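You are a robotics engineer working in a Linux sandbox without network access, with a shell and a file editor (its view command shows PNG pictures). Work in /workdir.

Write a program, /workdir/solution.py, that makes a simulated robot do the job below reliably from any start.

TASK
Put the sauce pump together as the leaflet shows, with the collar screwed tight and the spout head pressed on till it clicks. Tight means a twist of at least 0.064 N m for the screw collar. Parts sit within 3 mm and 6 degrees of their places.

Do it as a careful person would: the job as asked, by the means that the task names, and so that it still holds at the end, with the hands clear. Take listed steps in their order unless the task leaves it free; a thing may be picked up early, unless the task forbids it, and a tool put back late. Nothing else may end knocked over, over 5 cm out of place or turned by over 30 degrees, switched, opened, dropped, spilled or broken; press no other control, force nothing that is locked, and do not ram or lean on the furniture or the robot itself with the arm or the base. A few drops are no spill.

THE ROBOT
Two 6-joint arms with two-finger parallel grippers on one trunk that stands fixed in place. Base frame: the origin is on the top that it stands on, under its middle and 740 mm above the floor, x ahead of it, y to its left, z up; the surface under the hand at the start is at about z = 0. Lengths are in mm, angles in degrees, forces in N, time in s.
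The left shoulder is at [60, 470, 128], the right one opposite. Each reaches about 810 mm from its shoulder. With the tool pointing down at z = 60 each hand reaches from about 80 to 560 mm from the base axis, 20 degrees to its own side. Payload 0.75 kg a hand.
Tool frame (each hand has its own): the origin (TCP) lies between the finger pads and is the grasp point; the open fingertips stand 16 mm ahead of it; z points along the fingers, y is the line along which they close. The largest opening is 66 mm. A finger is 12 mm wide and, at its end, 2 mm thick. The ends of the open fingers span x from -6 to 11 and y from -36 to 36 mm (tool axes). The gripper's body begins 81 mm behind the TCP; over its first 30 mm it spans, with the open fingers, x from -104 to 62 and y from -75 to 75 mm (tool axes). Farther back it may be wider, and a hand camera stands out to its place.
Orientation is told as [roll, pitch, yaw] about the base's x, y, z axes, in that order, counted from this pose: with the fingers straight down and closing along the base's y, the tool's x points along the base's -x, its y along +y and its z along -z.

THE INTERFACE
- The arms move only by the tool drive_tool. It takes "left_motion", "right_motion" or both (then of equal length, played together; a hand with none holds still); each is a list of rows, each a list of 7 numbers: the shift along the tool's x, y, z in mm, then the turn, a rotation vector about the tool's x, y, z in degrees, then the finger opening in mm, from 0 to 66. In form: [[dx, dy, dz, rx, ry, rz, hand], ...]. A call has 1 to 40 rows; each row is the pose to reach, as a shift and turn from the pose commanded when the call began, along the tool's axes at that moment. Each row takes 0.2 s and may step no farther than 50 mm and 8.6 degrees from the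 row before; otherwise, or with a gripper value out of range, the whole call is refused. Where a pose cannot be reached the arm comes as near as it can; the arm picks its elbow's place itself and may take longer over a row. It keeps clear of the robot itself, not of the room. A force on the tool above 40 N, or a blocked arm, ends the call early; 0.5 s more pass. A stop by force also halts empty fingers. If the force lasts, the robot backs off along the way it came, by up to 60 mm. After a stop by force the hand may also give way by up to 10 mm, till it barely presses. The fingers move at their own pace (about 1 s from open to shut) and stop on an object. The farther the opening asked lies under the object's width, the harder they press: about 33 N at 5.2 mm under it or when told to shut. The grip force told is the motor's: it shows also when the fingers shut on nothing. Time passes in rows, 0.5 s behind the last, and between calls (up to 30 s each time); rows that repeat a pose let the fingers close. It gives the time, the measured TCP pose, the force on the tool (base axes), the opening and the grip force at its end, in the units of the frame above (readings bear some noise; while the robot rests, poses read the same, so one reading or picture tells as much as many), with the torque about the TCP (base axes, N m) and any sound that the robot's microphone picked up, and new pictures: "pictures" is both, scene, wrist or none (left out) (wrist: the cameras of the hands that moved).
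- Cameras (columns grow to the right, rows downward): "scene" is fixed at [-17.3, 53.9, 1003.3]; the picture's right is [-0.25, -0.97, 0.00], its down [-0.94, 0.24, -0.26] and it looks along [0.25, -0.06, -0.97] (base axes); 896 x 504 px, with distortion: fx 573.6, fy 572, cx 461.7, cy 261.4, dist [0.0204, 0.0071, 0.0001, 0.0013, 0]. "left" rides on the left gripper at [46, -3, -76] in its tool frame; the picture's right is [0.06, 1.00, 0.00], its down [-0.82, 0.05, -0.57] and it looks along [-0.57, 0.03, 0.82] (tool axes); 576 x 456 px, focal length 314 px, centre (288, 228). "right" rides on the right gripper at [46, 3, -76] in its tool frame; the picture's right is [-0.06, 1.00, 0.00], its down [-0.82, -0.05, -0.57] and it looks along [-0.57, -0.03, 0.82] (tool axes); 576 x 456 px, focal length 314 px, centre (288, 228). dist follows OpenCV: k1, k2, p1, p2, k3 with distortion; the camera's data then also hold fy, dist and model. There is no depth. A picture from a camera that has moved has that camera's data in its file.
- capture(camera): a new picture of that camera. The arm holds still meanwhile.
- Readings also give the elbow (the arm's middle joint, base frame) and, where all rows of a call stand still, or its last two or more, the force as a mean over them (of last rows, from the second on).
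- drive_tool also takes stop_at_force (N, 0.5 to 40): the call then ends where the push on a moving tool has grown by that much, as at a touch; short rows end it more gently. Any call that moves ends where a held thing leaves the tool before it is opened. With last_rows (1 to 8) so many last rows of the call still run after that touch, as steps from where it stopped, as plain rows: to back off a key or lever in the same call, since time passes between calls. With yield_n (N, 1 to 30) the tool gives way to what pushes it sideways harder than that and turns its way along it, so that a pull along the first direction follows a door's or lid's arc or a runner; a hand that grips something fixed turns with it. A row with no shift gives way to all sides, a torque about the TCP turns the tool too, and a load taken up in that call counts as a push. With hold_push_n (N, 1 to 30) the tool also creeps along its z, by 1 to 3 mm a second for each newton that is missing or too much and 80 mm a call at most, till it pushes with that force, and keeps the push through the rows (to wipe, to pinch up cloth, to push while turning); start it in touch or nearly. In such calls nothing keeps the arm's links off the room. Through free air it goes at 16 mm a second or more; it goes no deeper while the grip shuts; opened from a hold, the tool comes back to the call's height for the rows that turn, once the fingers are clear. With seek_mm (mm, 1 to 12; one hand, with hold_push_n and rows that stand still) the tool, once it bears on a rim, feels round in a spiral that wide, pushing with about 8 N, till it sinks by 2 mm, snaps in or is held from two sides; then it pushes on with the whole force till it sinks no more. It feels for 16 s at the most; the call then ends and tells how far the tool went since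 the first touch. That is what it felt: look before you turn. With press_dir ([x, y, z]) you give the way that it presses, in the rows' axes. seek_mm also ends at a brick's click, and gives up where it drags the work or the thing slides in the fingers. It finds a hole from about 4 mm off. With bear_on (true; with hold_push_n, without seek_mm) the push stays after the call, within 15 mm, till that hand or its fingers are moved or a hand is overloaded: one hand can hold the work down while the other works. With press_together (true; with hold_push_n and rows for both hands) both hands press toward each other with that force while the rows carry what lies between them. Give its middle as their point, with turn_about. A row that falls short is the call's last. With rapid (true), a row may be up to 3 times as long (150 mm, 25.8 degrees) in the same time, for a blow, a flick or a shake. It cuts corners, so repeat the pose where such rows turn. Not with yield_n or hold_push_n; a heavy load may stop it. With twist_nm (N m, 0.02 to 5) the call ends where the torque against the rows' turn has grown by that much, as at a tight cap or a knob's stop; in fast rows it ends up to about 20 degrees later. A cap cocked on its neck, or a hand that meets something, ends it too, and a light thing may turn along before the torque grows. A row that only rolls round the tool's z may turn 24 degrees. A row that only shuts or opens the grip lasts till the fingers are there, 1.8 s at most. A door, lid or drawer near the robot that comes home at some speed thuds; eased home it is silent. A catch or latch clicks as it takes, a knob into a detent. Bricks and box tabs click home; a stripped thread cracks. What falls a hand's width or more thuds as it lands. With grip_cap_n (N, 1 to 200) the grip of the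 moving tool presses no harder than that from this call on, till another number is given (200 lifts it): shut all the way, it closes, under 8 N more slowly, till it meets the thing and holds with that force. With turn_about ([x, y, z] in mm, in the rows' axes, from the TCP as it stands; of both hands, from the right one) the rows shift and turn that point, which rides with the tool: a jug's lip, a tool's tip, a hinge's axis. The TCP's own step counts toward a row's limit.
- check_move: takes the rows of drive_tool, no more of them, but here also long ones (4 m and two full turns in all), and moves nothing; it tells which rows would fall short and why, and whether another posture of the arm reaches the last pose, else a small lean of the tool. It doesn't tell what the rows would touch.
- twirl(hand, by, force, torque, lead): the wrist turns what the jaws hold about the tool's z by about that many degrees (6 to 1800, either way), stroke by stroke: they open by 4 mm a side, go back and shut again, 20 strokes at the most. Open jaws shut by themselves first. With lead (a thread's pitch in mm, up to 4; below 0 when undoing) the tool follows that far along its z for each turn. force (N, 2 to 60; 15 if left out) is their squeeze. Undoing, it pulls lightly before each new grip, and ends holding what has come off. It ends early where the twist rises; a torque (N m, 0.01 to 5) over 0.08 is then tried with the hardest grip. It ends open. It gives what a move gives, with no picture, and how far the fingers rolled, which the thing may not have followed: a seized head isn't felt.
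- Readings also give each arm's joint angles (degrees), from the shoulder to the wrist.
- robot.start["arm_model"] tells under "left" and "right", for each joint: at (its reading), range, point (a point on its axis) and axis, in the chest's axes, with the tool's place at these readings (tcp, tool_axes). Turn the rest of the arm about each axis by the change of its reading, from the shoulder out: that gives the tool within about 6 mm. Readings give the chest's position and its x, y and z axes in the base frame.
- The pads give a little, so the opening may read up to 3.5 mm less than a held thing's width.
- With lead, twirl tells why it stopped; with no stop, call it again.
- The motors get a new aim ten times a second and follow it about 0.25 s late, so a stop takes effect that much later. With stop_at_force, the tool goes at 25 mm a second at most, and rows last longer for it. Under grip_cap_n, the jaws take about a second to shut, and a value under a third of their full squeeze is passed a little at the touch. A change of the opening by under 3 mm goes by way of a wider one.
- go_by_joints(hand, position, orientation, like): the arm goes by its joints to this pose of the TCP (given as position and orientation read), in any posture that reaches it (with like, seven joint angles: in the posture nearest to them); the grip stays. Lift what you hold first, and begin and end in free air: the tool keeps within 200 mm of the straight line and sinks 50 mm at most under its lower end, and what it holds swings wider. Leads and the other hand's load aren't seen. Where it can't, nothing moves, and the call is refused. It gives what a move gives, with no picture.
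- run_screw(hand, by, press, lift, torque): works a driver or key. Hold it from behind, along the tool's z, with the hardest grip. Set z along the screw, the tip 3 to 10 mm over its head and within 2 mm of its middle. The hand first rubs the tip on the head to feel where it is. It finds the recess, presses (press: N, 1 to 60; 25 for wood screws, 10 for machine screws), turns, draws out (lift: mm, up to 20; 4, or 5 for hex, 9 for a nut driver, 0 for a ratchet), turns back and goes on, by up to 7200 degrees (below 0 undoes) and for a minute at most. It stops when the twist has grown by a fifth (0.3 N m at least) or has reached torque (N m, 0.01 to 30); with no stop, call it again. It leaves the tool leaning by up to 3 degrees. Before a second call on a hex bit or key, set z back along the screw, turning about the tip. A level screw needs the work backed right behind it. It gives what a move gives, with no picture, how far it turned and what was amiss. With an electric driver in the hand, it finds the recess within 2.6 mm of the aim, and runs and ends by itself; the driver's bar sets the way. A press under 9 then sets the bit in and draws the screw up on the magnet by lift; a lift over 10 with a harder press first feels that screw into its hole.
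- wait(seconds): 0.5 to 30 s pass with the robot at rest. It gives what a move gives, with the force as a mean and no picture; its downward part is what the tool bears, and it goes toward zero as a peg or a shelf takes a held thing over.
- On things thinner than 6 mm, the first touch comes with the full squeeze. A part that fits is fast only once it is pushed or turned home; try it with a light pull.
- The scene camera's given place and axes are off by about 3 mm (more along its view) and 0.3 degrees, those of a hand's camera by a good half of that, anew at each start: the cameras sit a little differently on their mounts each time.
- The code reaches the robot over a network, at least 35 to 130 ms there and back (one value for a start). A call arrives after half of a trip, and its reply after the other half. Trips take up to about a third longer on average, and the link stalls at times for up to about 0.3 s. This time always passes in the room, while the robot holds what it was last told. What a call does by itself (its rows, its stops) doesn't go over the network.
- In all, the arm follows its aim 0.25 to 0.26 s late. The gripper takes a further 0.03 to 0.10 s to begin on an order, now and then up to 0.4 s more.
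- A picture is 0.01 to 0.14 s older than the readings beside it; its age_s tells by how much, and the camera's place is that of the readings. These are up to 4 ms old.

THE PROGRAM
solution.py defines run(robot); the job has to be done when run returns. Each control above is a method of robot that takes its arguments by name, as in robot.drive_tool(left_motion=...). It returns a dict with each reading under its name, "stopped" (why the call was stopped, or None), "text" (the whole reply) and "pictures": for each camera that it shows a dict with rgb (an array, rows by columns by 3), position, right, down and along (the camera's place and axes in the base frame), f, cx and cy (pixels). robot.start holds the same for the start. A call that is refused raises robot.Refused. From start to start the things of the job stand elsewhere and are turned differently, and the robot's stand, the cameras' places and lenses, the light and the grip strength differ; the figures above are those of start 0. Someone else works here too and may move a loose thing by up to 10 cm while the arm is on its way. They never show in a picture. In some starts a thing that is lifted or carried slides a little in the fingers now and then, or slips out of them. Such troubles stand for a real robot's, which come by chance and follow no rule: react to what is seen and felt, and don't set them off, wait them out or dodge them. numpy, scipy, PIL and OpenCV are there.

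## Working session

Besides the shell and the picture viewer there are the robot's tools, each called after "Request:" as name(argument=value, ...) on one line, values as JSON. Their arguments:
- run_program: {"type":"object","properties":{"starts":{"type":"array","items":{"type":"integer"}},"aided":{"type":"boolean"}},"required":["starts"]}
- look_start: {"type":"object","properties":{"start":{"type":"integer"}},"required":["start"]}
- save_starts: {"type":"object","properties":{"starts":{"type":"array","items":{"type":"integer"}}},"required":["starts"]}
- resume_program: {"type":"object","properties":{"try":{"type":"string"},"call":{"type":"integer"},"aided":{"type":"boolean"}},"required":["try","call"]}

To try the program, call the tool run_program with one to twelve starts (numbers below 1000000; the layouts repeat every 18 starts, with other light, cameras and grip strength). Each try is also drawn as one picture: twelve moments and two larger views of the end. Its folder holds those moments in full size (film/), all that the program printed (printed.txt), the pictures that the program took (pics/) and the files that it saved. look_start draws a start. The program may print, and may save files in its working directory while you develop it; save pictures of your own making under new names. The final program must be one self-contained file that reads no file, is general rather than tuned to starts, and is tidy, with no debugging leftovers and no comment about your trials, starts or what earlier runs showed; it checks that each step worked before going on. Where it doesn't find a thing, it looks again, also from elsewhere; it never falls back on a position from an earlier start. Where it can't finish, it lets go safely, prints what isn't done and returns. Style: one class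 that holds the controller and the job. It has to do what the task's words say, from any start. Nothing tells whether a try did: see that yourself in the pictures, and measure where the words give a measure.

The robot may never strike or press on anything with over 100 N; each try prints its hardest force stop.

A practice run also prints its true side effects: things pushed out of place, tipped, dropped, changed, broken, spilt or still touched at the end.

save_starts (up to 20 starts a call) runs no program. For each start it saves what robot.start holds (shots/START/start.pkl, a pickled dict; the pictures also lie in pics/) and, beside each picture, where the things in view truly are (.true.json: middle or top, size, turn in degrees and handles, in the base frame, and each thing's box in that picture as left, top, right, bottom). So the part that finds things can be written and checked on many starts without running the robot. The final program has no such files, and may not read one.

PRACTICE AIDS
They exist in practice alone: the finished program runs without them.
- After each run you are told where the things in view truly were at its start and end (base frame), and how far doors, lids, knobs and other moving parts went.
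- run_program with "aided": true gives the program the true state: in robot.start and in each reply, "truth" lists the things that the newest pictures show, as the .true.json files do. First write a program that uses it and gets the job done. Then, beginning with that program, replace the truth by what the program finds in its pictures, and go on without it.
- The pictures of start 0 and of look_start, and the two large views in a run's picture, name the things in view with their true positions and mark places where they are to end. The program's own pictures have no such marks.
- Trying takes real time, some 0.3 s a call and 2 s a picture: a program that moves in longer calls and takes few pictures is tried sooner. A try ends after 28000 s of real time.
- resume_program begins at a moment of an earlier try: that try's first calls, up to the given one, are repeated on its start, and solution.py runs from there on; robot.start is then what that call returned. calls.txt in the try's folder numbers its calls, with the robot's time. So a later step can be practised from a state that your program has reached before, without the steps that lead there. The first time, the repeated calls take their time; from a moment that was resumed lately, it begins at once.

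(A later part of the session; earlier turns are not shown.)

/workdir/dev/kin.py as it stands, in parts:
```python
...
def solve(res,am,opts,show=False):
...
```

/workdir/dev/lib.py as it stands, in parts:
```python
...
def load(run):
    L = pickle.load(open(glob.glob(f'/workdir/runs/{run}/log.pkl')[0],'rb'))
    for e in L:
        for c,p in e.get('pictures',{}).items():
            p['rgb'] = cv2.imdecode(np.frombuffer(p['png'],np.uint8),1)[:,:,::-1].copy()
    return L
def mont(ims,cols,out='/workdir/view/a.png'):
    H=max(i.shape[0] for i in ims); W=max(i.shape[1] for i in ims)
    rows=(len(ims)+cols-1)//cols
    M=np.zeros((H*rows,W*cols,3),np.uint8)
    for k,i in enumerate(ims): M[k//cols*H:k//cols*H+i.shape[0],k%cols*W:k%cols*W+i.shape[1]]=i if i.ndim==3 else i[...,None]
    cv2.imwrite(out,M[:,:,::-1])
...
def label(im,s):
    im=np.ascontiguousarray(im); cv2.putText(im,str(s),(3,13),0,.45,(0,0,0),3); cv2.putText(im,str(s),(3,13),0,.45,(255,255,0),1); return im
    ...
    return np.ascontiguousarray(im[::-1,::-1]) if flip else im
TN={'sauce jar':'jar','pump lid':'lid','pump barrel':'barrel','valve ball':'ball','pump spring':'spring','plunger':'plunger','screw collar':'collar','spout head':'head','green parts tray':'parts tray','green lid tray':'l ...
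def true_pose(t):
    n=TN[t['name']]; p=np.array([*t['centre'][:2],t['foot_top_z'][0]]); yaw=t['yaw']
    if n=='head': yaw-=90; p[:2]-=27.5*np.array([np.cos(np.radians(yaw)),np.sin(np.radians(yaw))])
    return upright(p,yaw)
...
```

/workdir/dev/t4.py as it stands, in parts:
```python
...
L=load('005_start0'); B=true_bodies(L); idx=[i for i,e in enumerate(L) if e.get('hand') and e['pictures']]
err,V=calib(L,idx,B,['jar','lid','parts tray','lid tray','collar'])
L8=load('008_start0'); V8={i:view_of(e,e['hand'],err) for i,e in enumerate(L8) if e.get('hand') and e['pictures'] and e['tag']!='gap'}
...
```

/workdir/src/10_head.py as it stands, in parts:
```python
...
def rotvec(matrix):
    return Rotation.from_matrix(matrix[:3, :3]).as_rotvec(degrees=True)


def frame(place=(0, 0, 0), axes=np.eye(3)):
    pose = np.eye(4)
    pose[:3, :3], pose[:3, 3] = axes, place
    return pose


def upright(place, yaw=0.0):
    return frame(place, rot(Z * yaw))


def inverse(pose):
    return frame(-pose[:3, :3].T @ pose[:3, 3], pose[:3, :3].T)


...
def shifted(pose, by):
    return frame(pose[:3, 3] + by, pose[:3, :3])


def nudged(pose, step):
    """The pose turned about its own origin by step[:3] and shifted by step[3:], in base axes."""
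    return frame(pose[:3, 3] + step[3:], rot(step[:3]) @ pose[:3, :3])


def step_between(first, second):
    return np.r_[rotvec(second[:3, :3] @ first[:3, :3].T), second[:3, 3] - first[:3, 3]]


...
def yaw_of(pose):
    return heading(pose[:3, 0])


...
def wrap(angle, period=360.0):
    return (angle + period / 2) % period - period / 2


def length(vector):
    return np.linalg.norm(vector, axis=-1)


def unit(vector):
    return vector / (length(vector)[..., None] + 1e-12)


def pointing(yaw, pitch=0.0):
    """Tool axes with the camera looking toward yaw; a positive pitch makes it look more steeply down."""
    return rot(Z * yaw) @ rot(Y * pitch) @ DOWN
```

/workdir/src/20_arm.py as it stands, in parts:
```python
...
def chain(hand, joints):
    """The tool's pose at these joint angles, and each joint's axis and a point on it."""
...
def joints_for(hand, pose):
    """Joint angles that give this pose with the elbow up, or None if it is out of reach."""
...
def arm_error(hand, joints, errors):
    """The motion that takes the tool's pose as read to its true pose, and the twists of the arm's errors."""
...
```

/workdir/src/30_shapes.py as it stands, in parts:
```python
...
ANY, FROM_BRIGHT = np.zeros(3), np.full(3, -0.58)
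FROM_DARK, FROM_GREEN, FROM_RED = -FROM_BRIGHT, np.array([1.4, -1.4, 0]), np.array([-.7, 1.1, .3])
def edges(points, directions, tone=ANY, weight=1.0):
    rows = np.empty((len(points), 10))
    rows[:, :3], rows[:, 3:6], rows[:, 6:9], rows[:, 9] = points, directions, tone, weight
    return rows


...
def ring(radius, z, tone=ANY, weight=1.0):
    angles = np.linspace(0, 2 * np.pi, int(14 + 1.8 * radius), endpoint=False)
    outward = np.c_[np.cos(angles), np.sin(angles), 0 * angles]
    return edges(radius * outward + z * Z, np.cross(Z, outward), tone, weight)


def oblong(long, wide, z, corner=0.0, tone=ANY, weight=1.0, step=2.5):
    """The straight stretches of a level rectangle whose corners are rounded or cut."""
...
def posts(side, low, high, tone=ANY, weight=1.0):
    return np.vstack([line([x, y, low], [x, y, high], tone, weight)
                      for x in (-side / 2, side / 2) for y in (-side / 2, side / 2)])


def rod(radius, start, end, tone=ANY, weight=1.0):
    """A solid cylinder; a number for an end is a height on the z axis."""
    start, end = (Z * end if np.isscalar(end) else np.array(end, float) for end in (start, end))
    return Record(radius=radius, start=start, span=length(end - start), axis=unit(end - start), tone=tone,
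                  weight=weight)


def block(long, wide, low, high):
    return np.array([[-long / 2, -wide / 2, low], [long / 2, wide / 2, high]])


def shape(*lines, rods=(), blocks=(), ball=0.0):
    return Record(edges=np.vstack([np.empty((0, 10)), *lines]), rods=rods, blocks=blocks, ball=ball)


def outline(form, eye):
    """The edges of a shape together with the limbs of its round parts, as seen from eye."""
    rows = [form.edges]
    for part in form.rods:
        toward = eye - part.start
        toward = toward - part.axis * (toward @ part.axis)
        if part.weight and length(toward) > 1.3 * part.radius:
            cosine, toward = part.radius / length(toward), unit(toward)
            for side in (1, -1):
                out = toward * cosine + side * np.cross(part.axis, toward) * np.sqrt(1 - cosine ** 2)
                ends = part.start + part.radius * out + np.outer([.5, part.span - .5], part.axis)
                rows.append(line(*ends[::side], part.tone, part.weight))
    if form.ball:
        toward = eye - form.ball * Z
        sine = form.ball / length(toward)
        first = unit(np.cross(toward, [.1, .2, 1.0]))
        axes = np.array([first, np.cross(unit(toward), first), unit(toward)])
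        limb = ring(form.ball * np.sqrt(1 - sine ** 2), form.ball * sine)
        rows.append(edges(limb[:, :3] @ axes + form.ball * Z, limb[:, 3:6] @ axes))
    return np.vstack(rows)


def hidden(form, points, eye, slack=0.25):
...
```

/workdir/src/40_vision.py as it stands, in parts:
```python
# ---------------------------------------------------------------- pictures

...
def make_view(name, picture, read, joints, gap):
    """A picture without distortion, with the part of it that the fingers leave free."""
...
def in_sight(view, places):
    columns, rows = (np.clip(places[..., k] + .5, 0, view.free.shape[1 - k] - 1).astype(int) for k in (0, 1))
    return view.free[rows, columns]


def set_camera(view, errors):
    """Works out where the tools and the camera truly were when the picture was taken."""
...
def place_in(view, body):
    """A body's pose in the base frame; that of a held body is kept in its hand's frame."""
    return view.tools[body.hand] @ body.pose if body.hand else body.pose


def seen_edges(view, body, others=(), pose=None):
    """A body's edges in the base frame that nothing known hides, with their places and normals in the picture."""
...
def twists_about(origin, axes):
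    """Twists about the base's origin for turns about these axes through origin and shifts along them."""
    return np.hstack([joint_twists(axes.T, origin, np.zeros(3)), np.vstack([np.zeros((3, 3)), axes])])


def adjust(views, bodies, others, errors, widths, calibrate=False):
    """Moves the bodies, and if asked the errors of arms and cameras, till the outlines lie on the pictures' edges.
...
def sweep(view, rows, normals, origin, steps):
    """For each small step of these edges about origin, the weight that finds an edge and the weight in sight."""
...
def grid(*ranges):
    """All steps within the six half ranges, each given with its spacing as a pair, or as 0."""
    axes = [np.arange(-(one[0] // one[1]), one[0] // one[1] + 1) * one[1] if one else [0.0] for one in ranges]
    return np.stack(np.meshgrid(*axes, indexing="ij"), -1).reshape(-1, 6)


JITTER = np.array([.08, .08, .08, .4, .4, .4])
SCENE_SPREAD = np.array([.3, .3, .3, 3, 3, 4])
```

```bash
cd /workdir; python - <<'E'
s=open('/workdir/src/30_shapes.py').read()
s=s.replace('''        limb = ring(form.ball * np.sqrt(1 - sine ** 2), form.ball * sine)
        rows.append(edges(limb[:, :3] @ axes + form.ball * Z, limb[:, 3:6] @ axes))
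''','''        limb = ring(form.ball * np.sqrt(1 - sine ** 2), form.ball * sine)
        rows.append(edges(limb[:, :3] @ axes + form.ball * Z, limb[:, 3:6] @ axes, weight=.7))
        level = ring(1.0, 0.0)
        rows.append(edges(form.ball * (unit(unit(toward) + level[:, :3]) + Z), level[:, 3:6]))
''')
s=s.replace('"""The edges of a shape together with the limbs of its round parts, as seen from eye."""','"""The edges of a shape, the limbs of its round parts and the horizon that a ball mirrors, as seen from eye."""')
s+='''def clearance(form, points):
    """How far each of the points lies from the shape's solid parts."""
    gaps = [length(np.maximum(low - points, points - high).clip(0)) for low, high in form.blocks]
    for part in form.rods:
        height = (points - part.start) @ part.axis
        aside = length(points - part.start - height[..., None] * part.axis) - part.radius
        gaps.append(np.hypot(aside.clip(0), np.maximum(-height, height - part.span).clip(0)))
    if form.ball:
        gaps.append(length(points - form.ball * Z) - form.ball)
    return np.min(gaps, 0)


def walls(long, wide, height, thick):
    return ([block(thick, wide, 0, height) + X * side * (long - thick) / 2 for side in (1, -1)]
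            + [block(long, thick, 0, height) + Y * side * (wide - thick) / 2 for side in (1, -1)])


TRAY = shape(oblong(170.3, 260.4, 9.5, 15, FROM_GREEN, step=6), oblong(170.3, 260.4, 0, 15, FROM_GREEN, .3, 6),
             blocks=[block(170, 260, 0, 4), *walls(170, 260, 9.5, 5)])
SHAPES = {
    "parts tray": TRAY,
    "lid tray": TRAY,
    "jar": shape(oblong(189.4, 109.2, 85.3, 14, FROM_BRIGHT, step=5), oblong(186.2, 106, 85.3, 12, FROM_DARK, step=5),
                 blocks=[block(188, 108, 0, 84)]),
    "lid": shape(oblong(196.8, 116.6, 11.8, 2, step=6), oblong(49.7, 49.7, 29.6, 1),
                 oblong(37.6, 37.6, 29.6, 1, weight=.4), oblong(49.7, 49.7, 11.8, 1, FROM_DARK),
                 posts(49.7, 11.8, 29.6), blocks=[block(196, 116, 9.8, 11.8), block(49.7, 49.7, 11.8, 29.6)]),
    "barrel": shape(ring(14.1, 102.3, FROM_DARK), ring(23.95, 86.4), ring(23.95, 82.4, weight=.5),
                    ring(15.9, 0, weight=.5),
                    rods=[rod(15.9, 0, 82.4), rod(23.95, 82.4, 86.4), rod(15.4, 86.4, 102.3, weight=.4)]),
    "ball": shape(ball=8.0),
    "spring": shape(ring(12.3, 34.5, FROM_BRIGHT), ring(9.6, 34.5, FROM_DARK), rods=[rod(12.3, 0, 34.5, weight=.3)]),
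    "plunger": shape(ring(12.7, 13.8), ring(12.7, 0, weight=.5), ring(4.9, 86),
                     rods=[rod(12.7, 0, 13.8), rod(5.8, 13.8, 84.5)]),
    "collar": shape(ring(21.2, 16.5, FROM_DARK), ring(21.2, 1, FROM_DARK), ring(7.4, 16.5),
                    rods=[rod(21.2, 1, 16.5, FROM_DARK)]),
    "head": shape(ring(14.4, 33, weight=.3), ring(16.85, 30.3, FROM_RED), ring(16.85, 18.3, FROM_RED),
                  ring(12.65, .5, FROM_RED),
                  rods=[rod(16.85, 18.3, 30.3, FROM_RED), rod(12.65, .5, 18.3, FROM_RED), rod(14, 29, 33, weight=0),
                        rod(3.9, [17, 0, 23.5], [60.5, 0, 23.5], FROM_RED),
                        rod(3.9, [62.7, 0, 21.5], [68, 0, 11], FROM_RED)]),
}


'''
open('/workdir/src/30_shapes.py','w').write(s)
s=open('/workdir/src/40_vision.py').read()
s=s.replace('''JITTER = np.array''','''def search(views, body, others, steps):
    """Moves the body by the step that lays it best on the pictures' edges."""
    total = np.zeros((2, len(steps)))
    for view in views:
        rows, _, normals = seen_edges(view, body, others)
        axes = view.tools[body.hand][:3, :3] if body.hand else np.eye(3)
        total += sweep(view, rows, normals, place_in(view, body)[:3, 3], (steps.reshape(-1, 3) @ axes.T).reshape(-1, 6))
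    body.pose = nudged(body.pose, steps[np.argmax(total[0] - .25 * total[1])])


def best_turn(view, bodies, others):
    """The turn of the camera that lays these bodies best on its picture, and the weight of edges then found."""
    rows, places, normals = (np.concatenate(one) for one in zip(*(seen_edges(view, body, others) for body in bodies)))
    near = (rows[:, 9] > .4) & (abs(places - view.centre) < view.centre + 40).all(1)
    steps = grid((7, .5), (7, .5), (6, 1.5), 0, 0, 0)
    steps[:, :3] = steps[:, :3] @ view.camera[:3, :3].T
    found, seen = sweep(view, rows[near], normals[near], view.camera[:3, 3], steps)
    best = np.argmax(found - .15 * seen)
    return -steps[best], found[best]


def rough_errors(views, bodies, others):
    """A first estimate of an arm's errors, from how far each of its pictures looks aside."""
    slopes, offsets = [], []
    for view in views:
        turn, found = best_turn(view, bodies, others)
        if found > 25:
            eye, axes = view.camera[:3, 3], view.camera[:3, :3]
            twists = np.c_[view.twists[view.name], twists_about(eye, np.eye(3)) @ turn]
            ahead = np.radians(np.cross(twists[:3].T, eye + 250 * axes[:, 2])).T + twists[3:]
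            seen = np.vstack([3 * axes[:, 2] @ twists[:3], axes[:, :2].T @ ahead])
            slopes.append(seen[:, :-1])
            offsets.append(seen[:, -1])
    errors, weights = np.zeros(len(ERROR_SPREAD)), np.ones(len(slopes))
    for _ in range(10 * bool(slopes)):
        stiffness = np.einsum("n,nij,nik->jk", weights, slopes, slopes) + np.diag(9 / ERROR_SPREAD[:14] ** 2)
        errors[:14] = np.linalg.solve(stiffness, np.einsum("n,nij,ni->j", weights, slopes, offsets))
        weights = 1 / (1 + (length(np.array(slopes) @ errors[:14] - offsets) / 5) ** 2)
    return errors


JITTER = np.array''')
open('/workdir/src/40_vision.py','w').write(s)
E
cat > src/50_job.py <<'E'
# ---------------------------------------------------------------- the job

# What the joints' commands must lead by: always, and in the direction in which they move.
SAG = np.array([0, -.95, -.4, 0, -.12, 0])
FRICTION = np.array([.2, .65, .45, .25, .25, .15])
RUN_UP = np.array([.6, -.9, -.7, .7, .8, .7])
LOWEST_JOINTS, HIGHEST_JOINTS = np.array([-165, -90, 22, -100, 8, -168]), np.array([165, 66, 160, 100, 120, 168])
PARK = {hand: frame([300, 440 * side, 260], pointing(0)) for hand, side in SIDE.items()}
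OPEN = 66.0


class Unfinished(Exception):
    pass


def within_limits(joints):
    return joints is not None and (joints > LOWEST_JOINTS).all() and (joints < HIGHEST_JOINTS).all()


def looking_at(point, yaw, pitch, distance):
    """The tool's pose from which the hand's camera sees the point between the fingertips."""
    axes = pointing(yaw, pitch)
    return frame(point - axes @ (np.array([46, 0, -76]) + distance * unit(np.array([-.5, 0, .87]))), axes)


def body_of(name, pose, spread=(.1, .1, 3, 5, 5, .3)):
    return Record(name=name, shape=SHAPES[name], pose=pose, guess=pose, spread=np.array(spread, float), hand=None)


class PumpJob:
    def __init__(self, robot):
        self.robot = robot
        self.errors = {"left": 0 * ERROR_SPREAD, "right": 0 * ERROR_SPREAD, "scene": 0 * SCENE_SPREAD}
        self.things = {}
        self.note(robot.start)
        self.command = dict(self.read)
        self.goal = dict(self.joints)
        self.way = {hand: np.zeros(6) for hand in SIDE}
        self.trim = {hand: np.zeros(6) for hand in SIDE}
        self.opening = {hand: OPEN for hand in SIDE}

    # ------------------------------------------------------------ readings and pictures

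    def note(self, reply):
        self.reply = reply
        self.read = {hand: frame(reply[hand + "_position"], Rotation.from_euler(
            "xyz", reply[hand + "_orientation"], degrees=True).as_matrix() @ DOWN) for hand in SIDE}
        self.joints = {hand: np.array(reply[hand + "_joint angles"], float)[[0, 1, 3, 4, 5, 6]] for hand in SIDE}
        return reply

    def tool(self, hand):
        return arm_error(hand, self.joints[hand], self.errors[hand])[0] @ self.read[hand]

    def gap(self, hand):
        return self.reply[hand + "_finger_gap"]

    def look(self, camera):
        picture = self.note(self.robot.capture(camera=camera))["pictures"][camera]
        view = make_view(camera, picture, self.read, self.joints, self.gap(camera) if camera in SIDE else None)
        set_camera(view, self.errors)
        return view

    # ------------------------------------------------------------ moving

    def joints_to(self, hand, pose):
        """The readings at which the tool truly has this pose, or None if the arm can't take it."""
        joints = joints_for(hand, shifted(pose, -25 * unit(pose[:3, 3] - SHOULDER[hand])))
        for _ in range(3):
            if joints is not None:
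                joints = joints_for(hand, inverse(arm_error(hand, joints, self.errors[hand])[0]) @ pose)
        return joints if within_limits(joints) else None

    def drive(self, hand, commands, **options):
        """Plays commanded joint angles, one row each."""
        poses = [chain(hand, joints)[0] for joints in commands]
        for first in range(0, len(poses), 40):
            steps = [inverse(self.command[hand]) @ pose for pose in poses[first:first + 40]]
            rows = [[*step[:3, 3].tolist(), *rotvec(step).tolist(), self.opening[hand]] for step in steps]
            reply = self.note(self.robot.drive_tool(**{hand + "_motion": rows}, pictures="none", **options))
            self.command[hand] = poses[first + len(rows) - 1]
            if reply["stopped"]:
                self.command[hand], self.goal[hand], self.way[hand] = self.read[hand], self.joints[hand], np.zeros(6)
                return False
        return True

    def leading(self, hand, path):
        """The commands that make the joints follow this path against their friction."""
        commands = []
        for joints in path:
            change = (joints - self.goal[hand]) / .06
            self.way[hand] = (self.way[hand] + change * (abs(change) > .15)).clip(-1, 1)
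            self.goal[hand] = joints
            commands.append(joints + SAG + self.trim[hand] + FRICTION * self.way[hand])
        return commands

    def line_to(self, hand, start, end, pace):
        """Joint angles along a straight line of the tool, at most pace mm apart."""
        first, last = chain(hand, start)[0][:3, 3], chain(hand, end)[0][:3, 3]
        count = int(max(length(last - first) / pace, length(end - start) / min(6.0, pace / 2))) + 1
        path = []
        for share in np.arange(1, count) / count:
            between = start + share * (end - start)
            straight = joints_for(hand, frame(first + share * (last - first), chain(hand, between)[0][:3, :3]))
            path.append(straight if within_limits(straight) and abs(straight - between).max() < 40 else between)
        return path + [end]

    def move(self, hand, *poses, pace=32.0, rest=1, **options):
        """Takes the tool along straight lines through these poses."""
        path = [self.goal[hand]]
        for pose in poses:
            end = self.joints_to(hand, pose)
            if end is None:
                raise Unfinished("a pose is out of reach")
            path += self.line_to(hand, path[-1], end, pace)
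        return self.drive(hand, self.leading(hand, path[1:] + path[-1:] * rest), **options)

    def settle(self, hand, pose, tolerance=.5, tries=4):
        """Brings the tool exactly to a pose in free air; each try comes from a little above and aside."""
        end = self.joints_to(hand, pose)
        if end is None:
            raise Unfinished("a pose is out of reach")
        for _ in range(tries):
            path = self.line_to(hand, self.goal[hand], end + RUN_UP, 25)
            path += [end + RUN_UP * share for share in (1, .7, .4, .15, 0, 0)]
            commands = self.leading(hand, path)
            self.way[hand][[0, 3, 5]] = 0
            if not self.drive(hand, commands + self.leading(hand, [end])):
                return False
            miss = step_between(self.tool(hand), pose)
            if max(length(miss[3:5]), abs(miss[5]) / 2, length(miss[:3])) < tolerance:
                break
            self.trim[hand] = (self.trim[hand] + .9 * (end - joints_for(hand, self.read[hand]))).clip(-1.5, 1.5)
        return True

    def grip(self, hand, opening, **options):
        self.opening[hand] = float(opening)
        return self.drive(hand, self.leading(hand, [self.goal[hand]]), **options)

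    def go_over(self, hand, pose, height):
        """Goes up to this height, across, and down to the pose."""
        here = self.tool(hand)
        stops = [shifted(one, Z * (height - one[2, 3])) for one in (here, pose) if one[2, 3] < height - 3]
        for number, stop in enumerate(stops):
            while self.joints_to(hand, stop) is None and length(stop[:2, 3] - SHOULDER[hand][:2]) > 300:
                stop = shifted(stop, -10 * unit((stop[:3, 3] - SHOULDER[hand]) * [1, 1, 0]))
            stops[number] = stop
        return self.move(hand, *stops, pose)

    def park(self, hand):
        return self.go_over(hand, PARK[hand], 230)

    # ------------------------------------------------------------ getting to know the table

    def solids(self):
        return [body for body in self.things.values() if "tray" not in body.name]

    def survey(self, hand, targets):
        views = []
        for point, yaw, pitch, distance in targets:
            for lean in (0, -10, -20, -30):
                pose = looking_at(np.array(point, float), yaw, pitch + lean, distance)
                if self.joints_to(hand, pose) is not None:
                    self.go_over(hand, pose, 170)
                    views.append(self.look(hand))
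                    break
        self.park(hand)
        return views

    def calibrate(self, views):
        large = [self.things[name] for name in ("jar", "lid", "lid tray", "parts tray")]
        for hand in SIDE:
            self.errors[hand] = rough_errors([view for view in views if view.name == hand], large, large[:2])
        for view in views:
            set_camera(view, self.errors)
        adjust(views, large, large[:2], self.errors, (6, 5, 4, 3, 2, 1.5, 1, 1), True)


E
cat > dev/wrap.py <<'E'
# ---------------------------------------------------------------- DEV
import pickle, time, os, sys, traceback, glob
np.set_printoptions(precision=2, suppress=True, linewidth=200)
TN={'sauce jar':'jar','pump lid':'lid','pump barrel':'barrel','valve ball':'ball','pump spring':'spring','plunger':'plunger','screw collar':'collar','spout head':'head','green parts tray':'parts tray','green lid tray':'lid tray'}
def true_pose(t):
    n=TN[t['name']]; p=np.array([*t['centre'][:2],t['foot_top_z'][0]]); yaw=t['yaw']
    if n=='head':
        yaw-=90; p[:2]-=27.5*np.array([np.cos(np.radians(yaw)),np.sin(np.radians(yaw))])
    return upright(p,yaw)
class Spy:
    def __init__(s,robot):
        s.r=robot; s.n=0; s.truth={}; s.Refused=robot.Refused; s.start=robot.start; s.f=open('log.pkl','wb'); s.t=open('dev.txt','w'); s.put('start',{},robot.start)
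    def put(s,name,kw,r):
        e={k:v for k,v in r.items() if k!='pictures'}; e['call']=name; e['kw']=kw; e['n']=s.n
        e['pictures']={c:{**{k:v for k,v in p.items() if k!='rgb'},'png':cv2.imencode('.png',np.asarray(p['rgb'])[:,:,::-1])[1].tobytes()} for c,p in (r.get('pictures') or {}).items()}
        for t in r.get('truth') or []: s.truth[TN.get(t['name'],t['name'])]=t
        pickle.dump(e,s.f); s.f.flush()
        extra=[l for l in r.get('text','').split('\n') if not l.startswith(('left','right','time_s','chest')) and l.strip()]
        if extra and name!='start': s.say('  >>',name,' | '.join(extra)[:400])
    def say(s,*a): print(s.n,*a,file=s.t); s.t.flush()
    def __getattr__(s,name):
        f=getattr(s.r,name)
        def call(**kw):
            r=f(**kw); s.n+=1; s.put(name,kw,r); return r
        return call
def dots(im,uv,col=(255,0,255),sc=1,org=(0,0),r=8):
    for u,v in uv:
        if abs(u)<3000 and abs(v)<3000: cv2.circle(im,(int(round(((u-org[0]+.5)*sc-.5)*8)),int(round(((v-org[1]+.5)*sc-.5)*8))),r,col,-1,cv2.LINE_AA,3)
def snap(job,v,bodies,tag,others=None):
    im=cv2.resize(v.rgb,None,fx=2,fy=2,interpolation=cv2.INTER_CUBIC)
    for b,col in zip(bodies,[(255,0,255),(0,255,255)]*9):
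        rows,pl,n=seen_edges(v,b,job.solids() if others is None else others); dots(im,pl[in_sight(v,pl)&(rows[:,9]>0)],col,2)
    os.makedirs('ov',exist_ok=True); cv2.imwrite(f'ov/{job.robot.n:04d}_{tag}.jpg',im[:,:,::-1],[1,88])
def checkpoint(job,tag):
    pickle.dump(({k:v for k,v in job.__dict__.items() if k!='robot'},job.robot.truth),open(f'ck_{tag}.pkl','wb')); job.robot.say('CHECKPOINT',tag)
def restore(job,path):
    d,t=pickle.load(open(path,'rb')); job.__dict__.update(d); job.robot.truth={**t,**job.robot.truth}; job.note(job.robot.start)
    for b in job.things.values(): b.shape=SHAPES[b.name]
E
cat > dev/build.sh <<'E'
#!/bin/bash
cd /workdir
if [ -z "$1" ]; then cat src/[1-9]*.py > solution.py; else cat src/[1-8]*.py dev/wrap.py "$@" > solution.py; fi
python -c "compile(open('solution.py').read(),'s','exec')"
E
chmod +x dev/build.sh
cat > dev/m1.py <<'E'
def tr(job,n):
    t=job.robot.truth[n]; return f"{n}:{t['centre']} z{t['foot_top_z']} yaw{t['yaw']} tilt{t['tilt']}"
def feel(job,h): return f"F{np.array(job.reply[h+'_ft_force'])} M{np.array(job.reply[h+'_moment'])} gap{job.gap(h)} g{job.reply[h+'_grip_force']}"
GR={'lid':(31,66),'barrel':(104.5,56),'ball':(18.5,36),'spring':(39,44),'plunger':(82,36),'collar':(19,62),'head':(33,56)}
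def lookat(job,h,bodies,tag,views=None,reach=8):
    v=job.look(h); V=(views or [])+[v]
    for b in bodies:
        b.guess=b.pose
        if not b.hand and reach: search([v],b,job.solids(),grid(0,0,0,(reach,1),(reach,1),0))
    adjust(V,bodies,job.solids(),job.errors,(3,2,1.5,1,1))
    for b in bodies: job.robot.say(tag,b.name,'moved',step_between(b.guess,b.pose),'match %.2f seen %.0f'%(b.match,b.seen),'doubt',b.doubt,'at',b.pose[:3,3])
    snap(job,v,bodies,tag); return V
def pick(job,h,n,yaw,pitch=0,cap=200):
    b=job.things[n]; z,op=GR[n]; job.opening[h]=float(op); say=job.robot.say
    g=lambda: frame(b.pose[:3,3]+Z*(z-16),pointing(yaw,pitch))@frame([-3.6,0,-16])
    job.go_over(h,shifted(g(),Z*60),180); job.look(h)
    b.pose=true_pose(job.robot.truth[n]) if length(true_pose(job.robot.truth[n])[:2,3]-b.pose[:2,3])>10 else b.pose
    b.spread=np.array([.1,.1,3,5,5,1.])
    job.move(h,shifted(g(),Z*60)); V=lookat(job,h,[b],'hover_'+n)
    job.settle(h,shifted(g(),Z*28),1); lookat(job,h,[b],'near_'+n,V,0); say(tr(job,n))
    job.settle(h,shifted(g(),Z*22),.7); say('settled',step_between(job.tool(h),shifted(g(),Z*22)),'trim',job.trim[h])
    job.move(h,g(),pace=8); say('down',step_between(job.tool(h),g()),feel(job,h))
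    job.grip(h,0,grip_cap_n=cap); say('shut',step_between(job.tool(h),g()),feel(job,h))
    b.pose=inverse(job.tool(h))@b.pose; b.hand=h; say('grip',b.pose[:3,3]); b.spread=np.array([.7,2,1,2,.7,2.])
    job.move(h,shifted(g0:=job.tool(h),Z*12),pace=6,rest=0); job.move(h,shifted(g0,Z*50),pace=15); say('lifted',step_between(job.tool(h),shifted(g0,Z*50)),feel(job,h))
    lookat(job,h,[b],'held_'+n); say(tr(job,n))
def release(job,h,n,op):
    b=job.things[n]; b.pose=job.tool(h)@b.pose; b.hand=None; job.grip(h,op); t=job.tool(h)
    job.move(h,shifted(t,Z*30),pace=8)
def begin(job):
    say=job.robot.say
    for h in SIDE: job.park(h)
    sc=job.look('scene')
    for n,t in job.robot.truth.items():
        if n in SHAPES: job.things[n]=body_of(n,true_pose(t))
    J,Ld,T=(job.things[n].pose[:3,3] for n in ('jar','lid','parts tray'))
    V=job.survey('left',[(Ld,-20,25,260),(Ld,-110,5,240),(J+Z*60,-130,20,240),(J+Z*60,-40,0,240),(J+Z*60,40,10,240),(J+Z*60,-70,30,260)])
    V+=job.survey('right',[(T+[0,-90,0],0,25,280),(T+[-60,0,0],120,15,260),(T+[0,60,0],60,25,280),(T+[60,0,0],-30,10,260),(T,30,-10,280),(J+Z*60,60,-10,260)])
    t=time.time(); job.calibrate(V+[sc]); say('cal',len(V),time.time()-t,job.errors)
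    for n in ('jar','lid','lid tray','parts tray'): b=job.things[n]; say(n,step_between(b.guess,b.pose),b.match)
    checkpoint(job,'cal')
def lower(job,h,n,seat,base,heights,depths,tag):
    b=job.things[n]; say=job.robot.say; V=[]
    g=lambda z: shifted(seat(),Z*z)@inverse(b.pose)
    job.go_over(h,g(heights[0]),g(heights[0])[2,3])
    for z in heights:
        job.settle(h,g(z),.5); say('settled',z,step_between(job.tool(h),g(z)),'trim',job.trim[h])
        V=lookat(job,h,[b]+base,f'{tag}{z}',V,0); say(tr(job,n),tr(job,base[0].name))
    job.settle(h,g(heights[-1]),.4); say('settled',step_between(job.tool(h),g(heights[-1])))
    for z in depths:
        job.move(h,g(z),pace=4,rest=2); say('lower',z,step_between(job.tool(h),g(z)),feel(job,h))
    v=job.look(h); snap(job,v,[b]+base,tag+'_end'); say(tr(job,n),tr(job,base[0].name))
def nearest(yaw,to,period): return to+wrap(yaw-to,period)
def safe(f):
    def run(robot):
        job=PumpJob(Spy(robot))
        try: f(job)
        except Exception: job.robot.say(traceback.format_exc()); print(traceback.format_exc()[-600:])
    return run
E
cat > dev/x1.py <<'E'
@safe
def run(job):
    begin(job); T=job.things; say=job.robot.say
    lid,jar=T['lid'],T['jar']; h='left'
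    pick(job,h,'lid',nearest(yaw_of(lid.pose),-30,90)); checkpoint(job,'lid_held')
    ty=yaw_of(jar.pose); now=yaw_of(job.tool(h)@lid.pose); tool=yaw_of(job.tool(h))+180
    turn=nearest(tool+ty-now,-55,180)-tool-(ty-now)
    jar.spread=np.array([.2,.2,2,4,4,1])
    lower(job,h,'lid',lambda: jar.pose@upright([0,0,75.5],turn),[jar],(60,30,14),(8,4,0,-3,-6),'lid')
    release(job,h,'lid',66); lookat(job,h,[lid],'lid_on',None,0); say(tr(job,'lid'),tr(job,'jar')); checkpoint(job,'lid_on')
    job.park('left'); h='right'; b=T['barrel']
    pick(job,h,'barrel',30); checkpoint(job,'barrel_held')
    lower(job,h,'barrel',lambda: upright([230,-10,0],yaw_of(b.pose*[[-1],[1],[1],[1]])*0+turn0),[T['parts tray']],(120,),(8,4,0,-3),'barrel') if (turn0:=yaw_of(job.tool(h)@b.pose)+30) else 0
    release(job,h,'barrel',56); lookat(job,h,[b],'barrel_down',None,0); say(tr(job,'barrel')); job.park(h); checkpoint(job,'barrel_staged')
E
dev/build.sh dev/m1.py dev/x1.py
```

```text
(no output)
```

Request:
run_program(starts=[0], aided=true)

```text
start 0: the program ran to its end; ended at 8 s after 3 calls; force stops 0; side effects: none; picture: runs/009_start0/film.png
truly, at the start (base frame, mm): sauce jar middle [347.0, 107.0, 43.0], turned 130.0 degrees; pump lid middle [322.0, 347.0, 19.0], turned -1.0 degrees; pump barrel middle [316.0, -279.0, 51.0], turned 141.0 degrees; valve ball middle [177.0, -252.0, 8.0], turned -19.0 degrees; pump spring middle [249.0, -113.0, 22.0], turned 57.0 degrees; plunger middle [128.0, -187.0, 43.0], turned 37.0 degrees; screw collar middle [197.0, 155.0, 9.0], turned -71.0 degrees; spout head middle [431.0, -167.0, 17.0], turned -70.0 degrees; green parts tray middle [300.0, -120.0, 8.0], turned -90.0 degrees; sauce pump leaflet middle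 [600.0, 100.0, 133.0], turned -90.0 degrees; green lid tray middle [336.0, 340.0, 5.0], turned -91.0 degrees; glass cloth middle [578.0, -256.0, 27.0], its own corners [[540.0, -300.0, 1.0], [548.0, -385.0, 6.0], [612.0, -285.0, 1.0], [522.0, -140.0, 11.0]], 17% lying open
truly, at the end (base frame, mm): sauce jar middle [347.0, 107.0, 43.0], turned 130.0 degrees; pump lid middle [322.0, 347.0, 19.0], turned -1.0 degrees; pump barrel middle [316.0, -279.0, 51.0], turned 141.0 degrees; valve ball middle [177.0, -252.0, 8.0], turned -19.0 degrees; pump spring middle [249.0, -113.0, 22.0], turned 57.0 degrees; plunger middle [128.0, -187.0, 43.0], turned 37.0 degrees; screw collar middle [197.0, 155.0, 9.0], turned -71.0 degrees; spout head middle [431.0, -167.0, 17.0], turned -70.0 degrees; teal t-shirt middle [382.0, 583.0, 44.0], its own corners (two of the hem, then the upper outer ends) [[288.0, 575.0, 3.0], [392.0, 601.0, 2.0], [301.0, 454.0, 12.0], [313.0, 642.0, 1.0]], the middle of its top edge [492.0, 551.0, 5.0], 12% lying open; green lid tray middle [336.0, 340.0, 5.0], turned -91.0 degrees; box of nitrile gloves middle [480.0, -800.0, 241.0], turned 90.0 degrees; glass cloth middle [578.0, -256.0, 27.0], its own corners [[540.0, -300.0, 1.0], [548.0, -385.0, 6.0], [612.0, -285.0, 1.0], [522.0, -140.0, 11.0]], 17% lying open; green parts tray middle [300.0, -120.0, 8.0], turned -90.0 degrees
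n.py", line 839, in run
    try: f(job)
         ~^^^^^
  File "solution.py", line 844, in run
    begin(job); T=job.things; say=job.robot.say
    ~~~~~^^^^^
  File "solution.py", line 815, in begin
    sc=job.look('scene')
  File "solution.py", line 625, in look
    picture = self.note(self.robot.capture(camera=camera))["pictures"][camera]
              ~~~~~~~~~^^^^^^^^^^^^^^^^^^^^^^^^^^^^^^^^^^^
  File "solution.py", line 613, in note
    self.read = {hand: frame(reply[hand + "_position"], Rotation.from_euler(
                             ~~~~~^^^^^^^^^^^^^^^^^^^^
KeyError: 'left_position'
```

```bash
cd /workdir; python - <<'E'
s=open('/workdir/src/50_job.py').read()
s=s.replace('''        picture = self.note(self.robot.capture(camera=camera))["pictures"][camera]
        view = make_view(camera, picture, self.read, self.joints, self.gap(camera) if camera in SIDE else None)
''','''        if camera in SIDE:
            still = {camera + "_motion": [[0] * 6 + [self.opening[camera]]]}
            reply, gap = self.note(self.robot.drive_tool(**still, pictures="wrist")), self.gap(camera)
        else:
            reply, gap = self.robot.capture(camera=camera), None
        view = make_view(camera, reply["pictures"][camera], self.read, self.joints, gap)
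''')
open('/workdir/src/50_job.py','w').write(s)
E
dev/build.sh dev/m1.py dev/x1.py
```

```text
(no output)
```

Request:
run_program(starts=[0], aided=true)

```text
start 0: the program ran to its end; ended at 201 s after 98 calls; force stops 0; side effects: none; picture: runs/010_start0/film.png
truly, at the start (base frame, mm): sauce jar middle [347.0, 107.0, 43.0], turned 130.0 degrees; pump lid middle [322.0, 347.0, 19.0], turned -1.0 degrees; pump barrel middle [316.0, -279.0, 51.0], turned 141.0 degrees; valve ball middle [177.0, -252.0, 8.0], turned -19.0 degrees; pump spring middle [249.0, -113.0, 22.0], turned 57.0 degrees; plunger middle [128.0, -187.0, 43.0], turned 37.0 degrees; screw collar middle [197.0, 155.0, 9.0], turned -71.0 degrees; spout head middle [431.0, -167.0, 17.0], turned -70.0 degrees; green parts tray middle [300.0, -120.0, 8.0], turned -90.0 degrees; sauce pump leaflet middle [600.0, 100.0, 133.0], turned -90.0 degrees; green lid tray middle [336.0, 340.0, 5.0], turned -91.0 degrees; glass cloth middle [578.0, -256.0, 27.0], its own corners [[540.0, -300.0, 1.0], [548.0, -385.0, 6.0], [612.0, -285.0, 1.0], [522.0, -140.0, 11.0]], 17% lying open
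truly, at the end (base frame, mm): sauce jar middle [347.0, 107.0, 43.0], turned 131.0 degrees; pump lid middle [348.0, 107.0, 92.0], turned -49.0 degrees; pump barrel middle [285.0, -217.0, 23.0], turned 156.0 degrees; valve ball middle [177.0, -252.0, 8.0], turned -19.0 degrees; pump spring middle [249.0, -113.0, 22.0], turned 57.0 degrees; plunger middle [128.0, -187.0, 43.0], turned 37.0 degrees; screw collar middle [197.0, 155.0, 9.0], turned -71.0 degrees; spout head middle [431.0, -167.0, 17.0], turned -70.0 degrees; teal t-shirt middle [382.0, 583.0, 44.0], its own corners (two of the hem, then the upper outer ends) [[288.0, 575.0, 3.0], [392.0, 601.0, 2.0], [301.0, 454.0, 12.0], [313.0, 642.0, 1.0]], the middle of its top edge [492.0, 551.0, 5.0], 12% lying open; green lid tray middle [336.0, 340.0, 5.0], turned -91.0 degrees; box of nitrile gloves middle [480.0, -800.0, 241.0], turned 90.0 degrees; glass cloth middle [578.0, -256.0, 27.0], its own corners [[540.0, -300.0, 1.0], [548.0, -385.0, 6.0], [612.0, -285.0, 1.0], [522.0, -140.0, 11.0]], 17% lying open; green parts tray middle [300.0, -120.0, 8.0], turned -90.0 degrees
```

```bash
cd /workdir; cat runs/010_start0/dev.txt; ls runs/010_start0/ov
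```

```text
3   >> capture taken
29 cal 12 2.8066999912261963 {'left': array([ 0.44,  0.1 , -0.1 , -2.16,  1.8 ,  0.93,  0.05,  0.  ,  0.16, -0.2 ,  0.21,  3.22, -3.35,  2.17, -0.02,  0.03, -0.08,  1.78,  1.37, -4.07]), 'right': array([ 0.53, -0.24,  0.27, -0.83, -0.74,  1.44,  0.01,  0.06, -0.1 , -0.26, -0.35, -0.01, -0.02, -0.03,  0.04,  0.04,  0.13,  2.34,  0.75, -3.04]), 'scene': array([-0.05, -0.16,  0.03,  0.05,  1.42, -0.17])}
29 jar [-0.09  0.04  0.78 -0.55  0.58 -0.15] 0.6127267444508478
29 lid [ 0.12  0.06  0.36 -2.12  0.06  0.25] 0.7063102896531045
29 lid tray [ 0.02  0.02 -0.11 -2.42  0.74  0.22] 0.6385608640393063
29 parts tray [-0.36 -0.09  0.1  -0.07 -0.05 -0.32] 0.6466734432931183
29 CHECKPOINT cal
33 hover_lid lid moved [-0.02  0.05 -0.1  -0.28 -0.75  0.37] match 0.70 seen 182 doubt [0.09 0.09 0.16 0.46 0.47 0.43] at [319.6  346.31   4.62]
36 near_lid lid moved [-0.04  0.05 -0.03 -0.09 -0.19  0.07] match 0.70 seen 364 doubt [0.08 0.08 0.11 0.32 0.32 0.31] at [319.51 346.12   4.69]
36 lid:[322.0, 347.0, 19.0] z[4.0, 33.0] yaw-1.0 tilt0
38 settled [ 0.18 -0.24 -0.32 -0.22 -0.46  0.27] trim [-0.16  1.1   0.03 -0.3   0.39  0.16]
39 down [ 0.18 -0.19 -0.28 -0.47 -0.22  0.51] F[ 1.3 -0.7  3.4] M[0.08 0.17 0.02] gap66.0 g0.1
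40 shut [ 0.08 -0.39 -0.28  0.14 -0.13  1.69] F[ 1.9 -0.4  3.5] M[-0.2   0.21 -0.05] gap49.5 g32.7
40 grip [ 3.26 -0.07 29.33]
42 lifted [ 0.39 -0.3  -0.52  1.23  0.19  0.06] F[ 1.4  0.4 -7.5] M[-0.13 -0.15  0.06] gap49.5 g32.6
43 held_lid lid moved [0.15 0.04 0.07 0.2  0.13 0.13] match 0.61 seen 144 doubt [0.16 0.1  0.15 0.08 0.07 0.11] at [ 3.46  0.06 29.46]
43 lid:[320.0, 346.0, 68.0] z[53.0, 84.0] yaw0.0 tilt1
43 CHECKPOINT lid_held
48 settled 60 [ 0.3  -0.23  0.03 -0.65 -0.38 -0.42] trim [ 0.18  0.62 -0.1  -0.12  0.34  0.18]
49 lid60 lid moved [ 0.05  0.08 -0.22 -0.05 -0.03  4.09] match 0.65 seen 148 doubt [0.16 0.1  0.15 0.07 0.07 0.12] at [ 3.41  0.03 33.54]
49 lid60 jar moved [0. 0. 0. 0. 0. 0.] match 0.00 seen 0 doubt [0.2 0.2 2.  4.  4.  1. ] at [346.45 107.58  -0.15]
49 lid:[348.0, 108.0, 146.0] z[130.0, 161.0] yaw-49.0 tilt0 jar:[347.0, 107.0, 43.0] z[0.0, 85.0] yaw130.0 tilt0
51 settled 30 [0.11 0.03 0.08 0.05 0.28 0.53] trim [ 0.07  0.65  0.18 -0.15  0.12  0.14]
52 lid30 lid moved [ 0.   -0.02 -0.   -0.    0.01  0.01] match 0.67 seen 297 doubt [0.11 0.07 0.1  0.05 0.05 0.08] at [ 3.4   0.04 33.55]
52 lid30 jar moved [0. 0. 0. 0. 0. 0.] match 0.00 seen 0 doubt [0.2 0.2 2.  4.  4.  1. ] at [346.45 107.58  -0.15]
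52 lid:[348.0, 108.0, 118.0] z[103.0, 134.0] yaw-49.0 tilt0 jar:[347.0, 107.0, 43.0] z[0.0, 85.0] yaw130.0 tilt0
53 settled 14 [-0.07  0.13 -0.13  0.29 -0.34  0.31] trim [ 0.07  0.65  0.18 -0.15  0.12  0.14]
54 lid14 lid moved [ 0. -0.  0. -0. -0. -0.] match 0.49 seen 445 doubt [0.11 0.07 0.1  0.05 0.05 0.08] at [ 3.4   0.03 33.55]
54 lid14 jar moved [0. 0. 0. 0. 0. 0.] match 0.00 seen 0 doubt [0.2 0.2 2.  4.  4.  1. ] at [346.45 107.58  -0.15]
54 lid:[348.0, 109.0, 96.0] z[81.0, 111.0] yaw-49.0 tilt0 jar:[347.0, 107.0, 43.0] z[0.0, 85.0] yaw130.0 tilt0
56 settled [ 0.06 -0.03 -0.02 -0.19 -0.03 -0.67]
57 lower 8 [ 0.14  0.02  0.12  0.05  0.1  -1.47] F[ 0.9 -1.9  2.4] M[ 0.24  0.22 -0.01] gap49.5 g32.4
58 lower 4 [ 0.29  0.15  0.12 -0.24  0.79 -5.04] F[ 0.1 -0.2 11. ] M[0.31 0.29 0.  ] gap49.5 g32.8
59 lower 0 [ 0.6   0.41  0.14 -0.43  0.9  -9.01] F[ 0.3 -0.4 15.5] M[ 0.33  0.23 -0.03] gap49.5 g33.0
60 lower -3 [  0.76   0.54   0.14  -0.42   0.97 -11.88] F[-0.1  0.8 17.4] M[ 0.31  0.29 -0.04] gap49.5 g33.2
61 lower -6 [  0.91   0.67   0.05  -0.41   0.99 -14.77] F[-3.2  4.4 22.4] M[ 0.35  0.25 -0.04] gap49.5 g32.6
62 lid:[348.0, 107.0, 92.0] z[77.0, 106.0] yaw-49.0 tilt0 jar:[347.0, 107.0, 43.0] z[0.0, 85.0] yaw131.0 tilt0
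65 lid_on lid moved [ 1.13  0.8   0.17 -0.25  0.53 -6.13] match 0.68 seen 183 doubt [0.18 0.21 0.15 0.45 0.39 0.44] at [347.06 106.69  77.92]
65 lid:[348.0, 107.0, 92.0] z[77.0, 106.0] yaw-49.0 tilt0 jar:[347.0, 107.0, 43.0] z[0.0, 85.0] yaw131.0 tilt0
65 CHECKPOINT lid_on
70 hover_barrel barrel moved [ 0.04 -0.01  0.    0.24 -0.2   0.79] match 0.53 seen 120 doubt [0.1  0.1  3.   0.5  0.49 0.52] at [ 316.24 -279.2     0.79]
73 near_barrel barrel moved [ 0.06 -0.01  0.   -0.07  0.08  0.12] match 0.56 seen 243 doubt [0.09 0.09 3.   0.36 0.36 0.36] at [ 316.17 -279.12    0.92]
73 barrel:[316.0, -279.0, 51.0] z[0.0, 102.0] yaw141.0 tilt0
74 settled [ 0.03 -0.01 -0.26  0.13 -0.04  0.73] trim [ 0.24  0.87  0.04 -0.23  0.45  0.09]
75 down [ 0.07 -0.1  -0.31  0.55 -0.81 -0.83] F[ 1.4 -0.3  2.8] M[-0.12  0.17  0.02] gap55.9 g0.2
76 shut [-0.12  0.01 -0.41  0.35 -1.21 -0.33] F[1.7 0.2 8.3] M[-0.06  0.25 -0.03] gap31.0 g32.6
76 grip [  4.04  -1.38 104.82]
78 lifted [-0.17 -0.01 -0.47  1.72 -0.91 -1.53] F[-0.3  1.3 -3.9] M[ 0.08 -0.17  0.01] gap13.7 g0.1
79   >> drive_tool stopped in row 1 (right hand): the held thing left the tool; the commanded pose is now the measured one
79 held_barrel barrel moved [ 0.39 -0.31  0.   -0.7   0.06 -0.31] match 0.06 seen 68 doubt [0.36 0.44 1.   0.66 0.48 1.36] at [  3.35  -1.32 104.51]
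79 barrel:[285.0, -217.0, 23.0] z[-14.0, 61.0] yaw156.0 tilt80
79 CHECKPOINT barrel_held
84 settled 120 [ 0.55 -0.2   0.11 -0.08  0.18  2.64] trim [-0.01  0.14 -1.35 -0.    0.85 -0.03]
85 barrel120 barrel moved [ 0.08 -0.29  0.   -0.11 -0.08  0.24] match 0.02 seen 68 doubt [0.37 0.67 1.   1.1  0.56 1.26] at [  3.23  -1.4  104.75]
85 barrel120 parts tray moved [ 0.02 -0.    0.05  0.2  -0.4  -0.  ] match 0.69 seen 64 doubt [0.1  0.1  0.12 0.9  0.59 0.3 ] at [ 300.13 -120.44   -0.32]
85 barrel:[285.0, -217.0, 23.0] z[-14.0, 61.0] yaw156.0 tilt80 parts tray:[300.0, -120.0, 8.0] z[0.0, 16.0] yaw-90.0 tilt0
89 settled [-0.2  -0.17  0.03 -0.32  0.19 -0.24]
90 lower 8 [-0.1  -0.2   0.02  0.6  -1.62 -2.08] F[0.8 1.2 3.1] M[-0.2   0.04  0.03] gap0.0 g25.5
91 lower 4 [-0.02 -0.24  0.01  0.39 -1.39 -2.89] F[0.  1.5 2.8] M[-0.19  0.06  0.03] gap0.0 g26.1
92 lower 0 [-0.02 -0.24  0.1   0.07 -2.28 -3.19] F[0.7 1.3 2.8] M[-0.21  0.04 -0.02] gap0.0 g25.4
93 lower -3 [-0.11 -0.2  -0.01  0.06 -2.26 -2.59] F[0.9 1.  2. ] M[-0.18  0.04  0.  ] gap0.0 g25.7
94 barrel:[285.0, -217.0, 23.0] z[-14.0, 61.0] yaw156.0 tilt80 parts tray:[300.0, -120.0, 8.0] z[0.0, 16.0] yaw-90.0 tilt0
97 barrel_down barrel moved [ 0.07  1.15 -0.    0.82 -0.07  0.2 ] match 0.02 seen 123 doubt [0.48 0.97 1.   1.45 0.61 1.17] at [230.31  -7.78  -0.4 ]
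97 barrel:[285.0, -217.0, 23.0] z[-14.0, 61.0] yaw156.0 tilt80
98 CHECKPOINT barrel_staged
0033_hover_lid.jpg
0036_near_lid.jpg
0043_held_lid.jpg
0049_lid60.jpg
0052_lid30.jpg
0054_lid14.jpg
0062_lid_end.jpg
0065_lid_on.jpg
0070_hover_barrel.jpg
0073_near_barrel.jpg
0079_held_barrel.jpg
0085_barrel120.jpg
0094_barrel_end.jpg
0097_barrel_down.jpg
```

```bash
cd /workdir; cat > dev/ov.py <<'E'
import sys,glob,cv2,numpy as np
exec(open('/workdir/dev/lib.py').read())
run=sys.argv[1]; sel=sys.argv[2].split(','); sc=float(sys.argv[3]); cols=int(sys.argv[4]); crop=[int(x) for x in sys.argv[5].split(',')] if len(sys.argv)>5 else None
ims=[]
for f in sorted(glob.glob(f'/workdir/runs/{run}/ov/*.jpg')):
    n=f.split('/')[-1][:-4]
    if any((int(n[:4])==int(s) if s.isdigit() else s in n) for s in sel):
        im=cv2.imread(f)[:,:,::-1]
        if crop: im=im[2*crop[1]:2*crop[3],2*crop[0]:2*crop[2]]
        ims.append(label(cv2.resize(im[::-1,::-1],None,fx=sc/2,fy=sc/2,interpolation=cv2.INTER_AREA),(f.split('/')[-3][4:]+' ' if '*' in run else '')+n))
mont(ims,cols)
E
python dev/ov.py 010_start0 43,49,52,54,62,73,79,85 .75 4; python - <<'E'
import pickle
f=open('/workdir/runs/010_start0/log.pkl','rb')
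while True:
    try: e=pickle.load(f)
    except EOFError: break
    if 39<=e['n']<=57 or 75<=e['n']<=80:
        h='left' if e['n']<60 else 'right'
        print(e['n'],e['time_s'],e[h+'_position'],e[h+'_finger_gap'],e[h+'_grip_force'],len(e['kw'].get(h+'_motion',[])),[ (t['centre'],t['tilt']) for t in e.get('truth',[]) if t['name']==('pump lid' if h=='left' else 'pump barrel')])
E
```

```text
39 91.1 [324.7, 344.5, 33.7] 66.0 0.1 4 [([322.0, 347.0, 19.0], 0)]
40 92.9 [324.1, 344.4, 32.5] 49.5 32.7 1 [([322.0, 347.0, 19.0], 0)]
41 93.8 [323.7, 343.3, 44.7] 49.5 32.7 2 [([321.0, 346.0, 30.0], 0)]
42 95.2 [322.4, 343.3, 82.4] 49.5 32.6 4 [([320.0, 346.0, 68.0], 1)]
43 96.0 [322.5, 343.2, 82.6] 49.5 33.1 1 [([320.0, 346.0, 68.0], 1)]
44 99.9 [347.4, 102.3, 161.4] 49.5 32.6 16 [([349.0, 109.0, 143.0], 1)]
45 102.1 [347.7, 102.6, 159.9] 49.5 33.0 8 [([349.0, 110.0, 141.0], 1)]
46 104.3 [347.0, 102.4, 162.4] 49.5 33.0 8 [([349.0, 109.0, 144.0], 0)]
47 106.4 [345.6, 101.0, 163.8] 49.5 33.1 8 [([347.0, 107.0, 145.0], 0)]
48 108.6 [346.8, 101.6, 164.4] 49.5 32.9 8 [([348.0, 108.0, 146.0], 1)]
49 109.4 [346.7, 101.7, 164.2] 49.5 32.8 1 [([348.0, 108.0, 146.0], 0)]
50 111.6 [345.7, 100.3, 139.9] 49.5 32.7 8 [([347.0, 107.0, 121.0], 0)]
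51 113.8 [346.2, 101.1, 137.5] 49.5 32.6 8 [([348.0, 108.0, 119.0], 0)]
52 114.6 [346.1, 101.1, 137.3] 49.5 32.3 1 [([348.0, 108.0, 118.0], 0)]
53 116.9 [346.1, 101.8, 121.7] 49.5 33.1 8 [([348.0, 108.0, 96.0], 0)]
54 117.7 [346.0, 101.8, 121.5] 49.5 32.5 1 [([348.0, 109.0, 96.0], 0)]
55 120.0 [346.4, 101.7, 121.1] 49.5 32.8 8 [([348.0, 108.0, 95.0], 0)]
56 122.2 [346.6, 101.5, 122.7] 49.5 32.7 8 [([348.0, 108.0, 97.0], 0)]
57 123.6 [346.4, 101.4, 117.5] 49.5 32.4 4 [([348.0, 108.0, 92.0], 0)]
75 152.3 [318.2, -277.1, 105.9] 55.9 0.2 4 [([316.0, -279.0, 51.0], 0)]
76 153.5 [318.4, -276.7, 105.4] 31.0 32.6 1 [([316.0, -278.0, 51.0], 1)]
77 154.7 [317.0, -275.7, 118.1] 31.0 33.1 3 [([315.0, -277.0, 64.0], 1)]
78 156.0 [316.9, -275.9, 157.1] 13.7 0.1 4 [([297.0, -233.0, 43.0], 50)]
79 157.0 [316.9, -275.9, 157.4] 0.0 25.5 1 [([285.0, -217.0, 23.0], 80)]
80 161.0 [229.0, -9.6, 216.8] 0.0 26.1 17 [([285.0, -217.0, 23.0], 80)]
```

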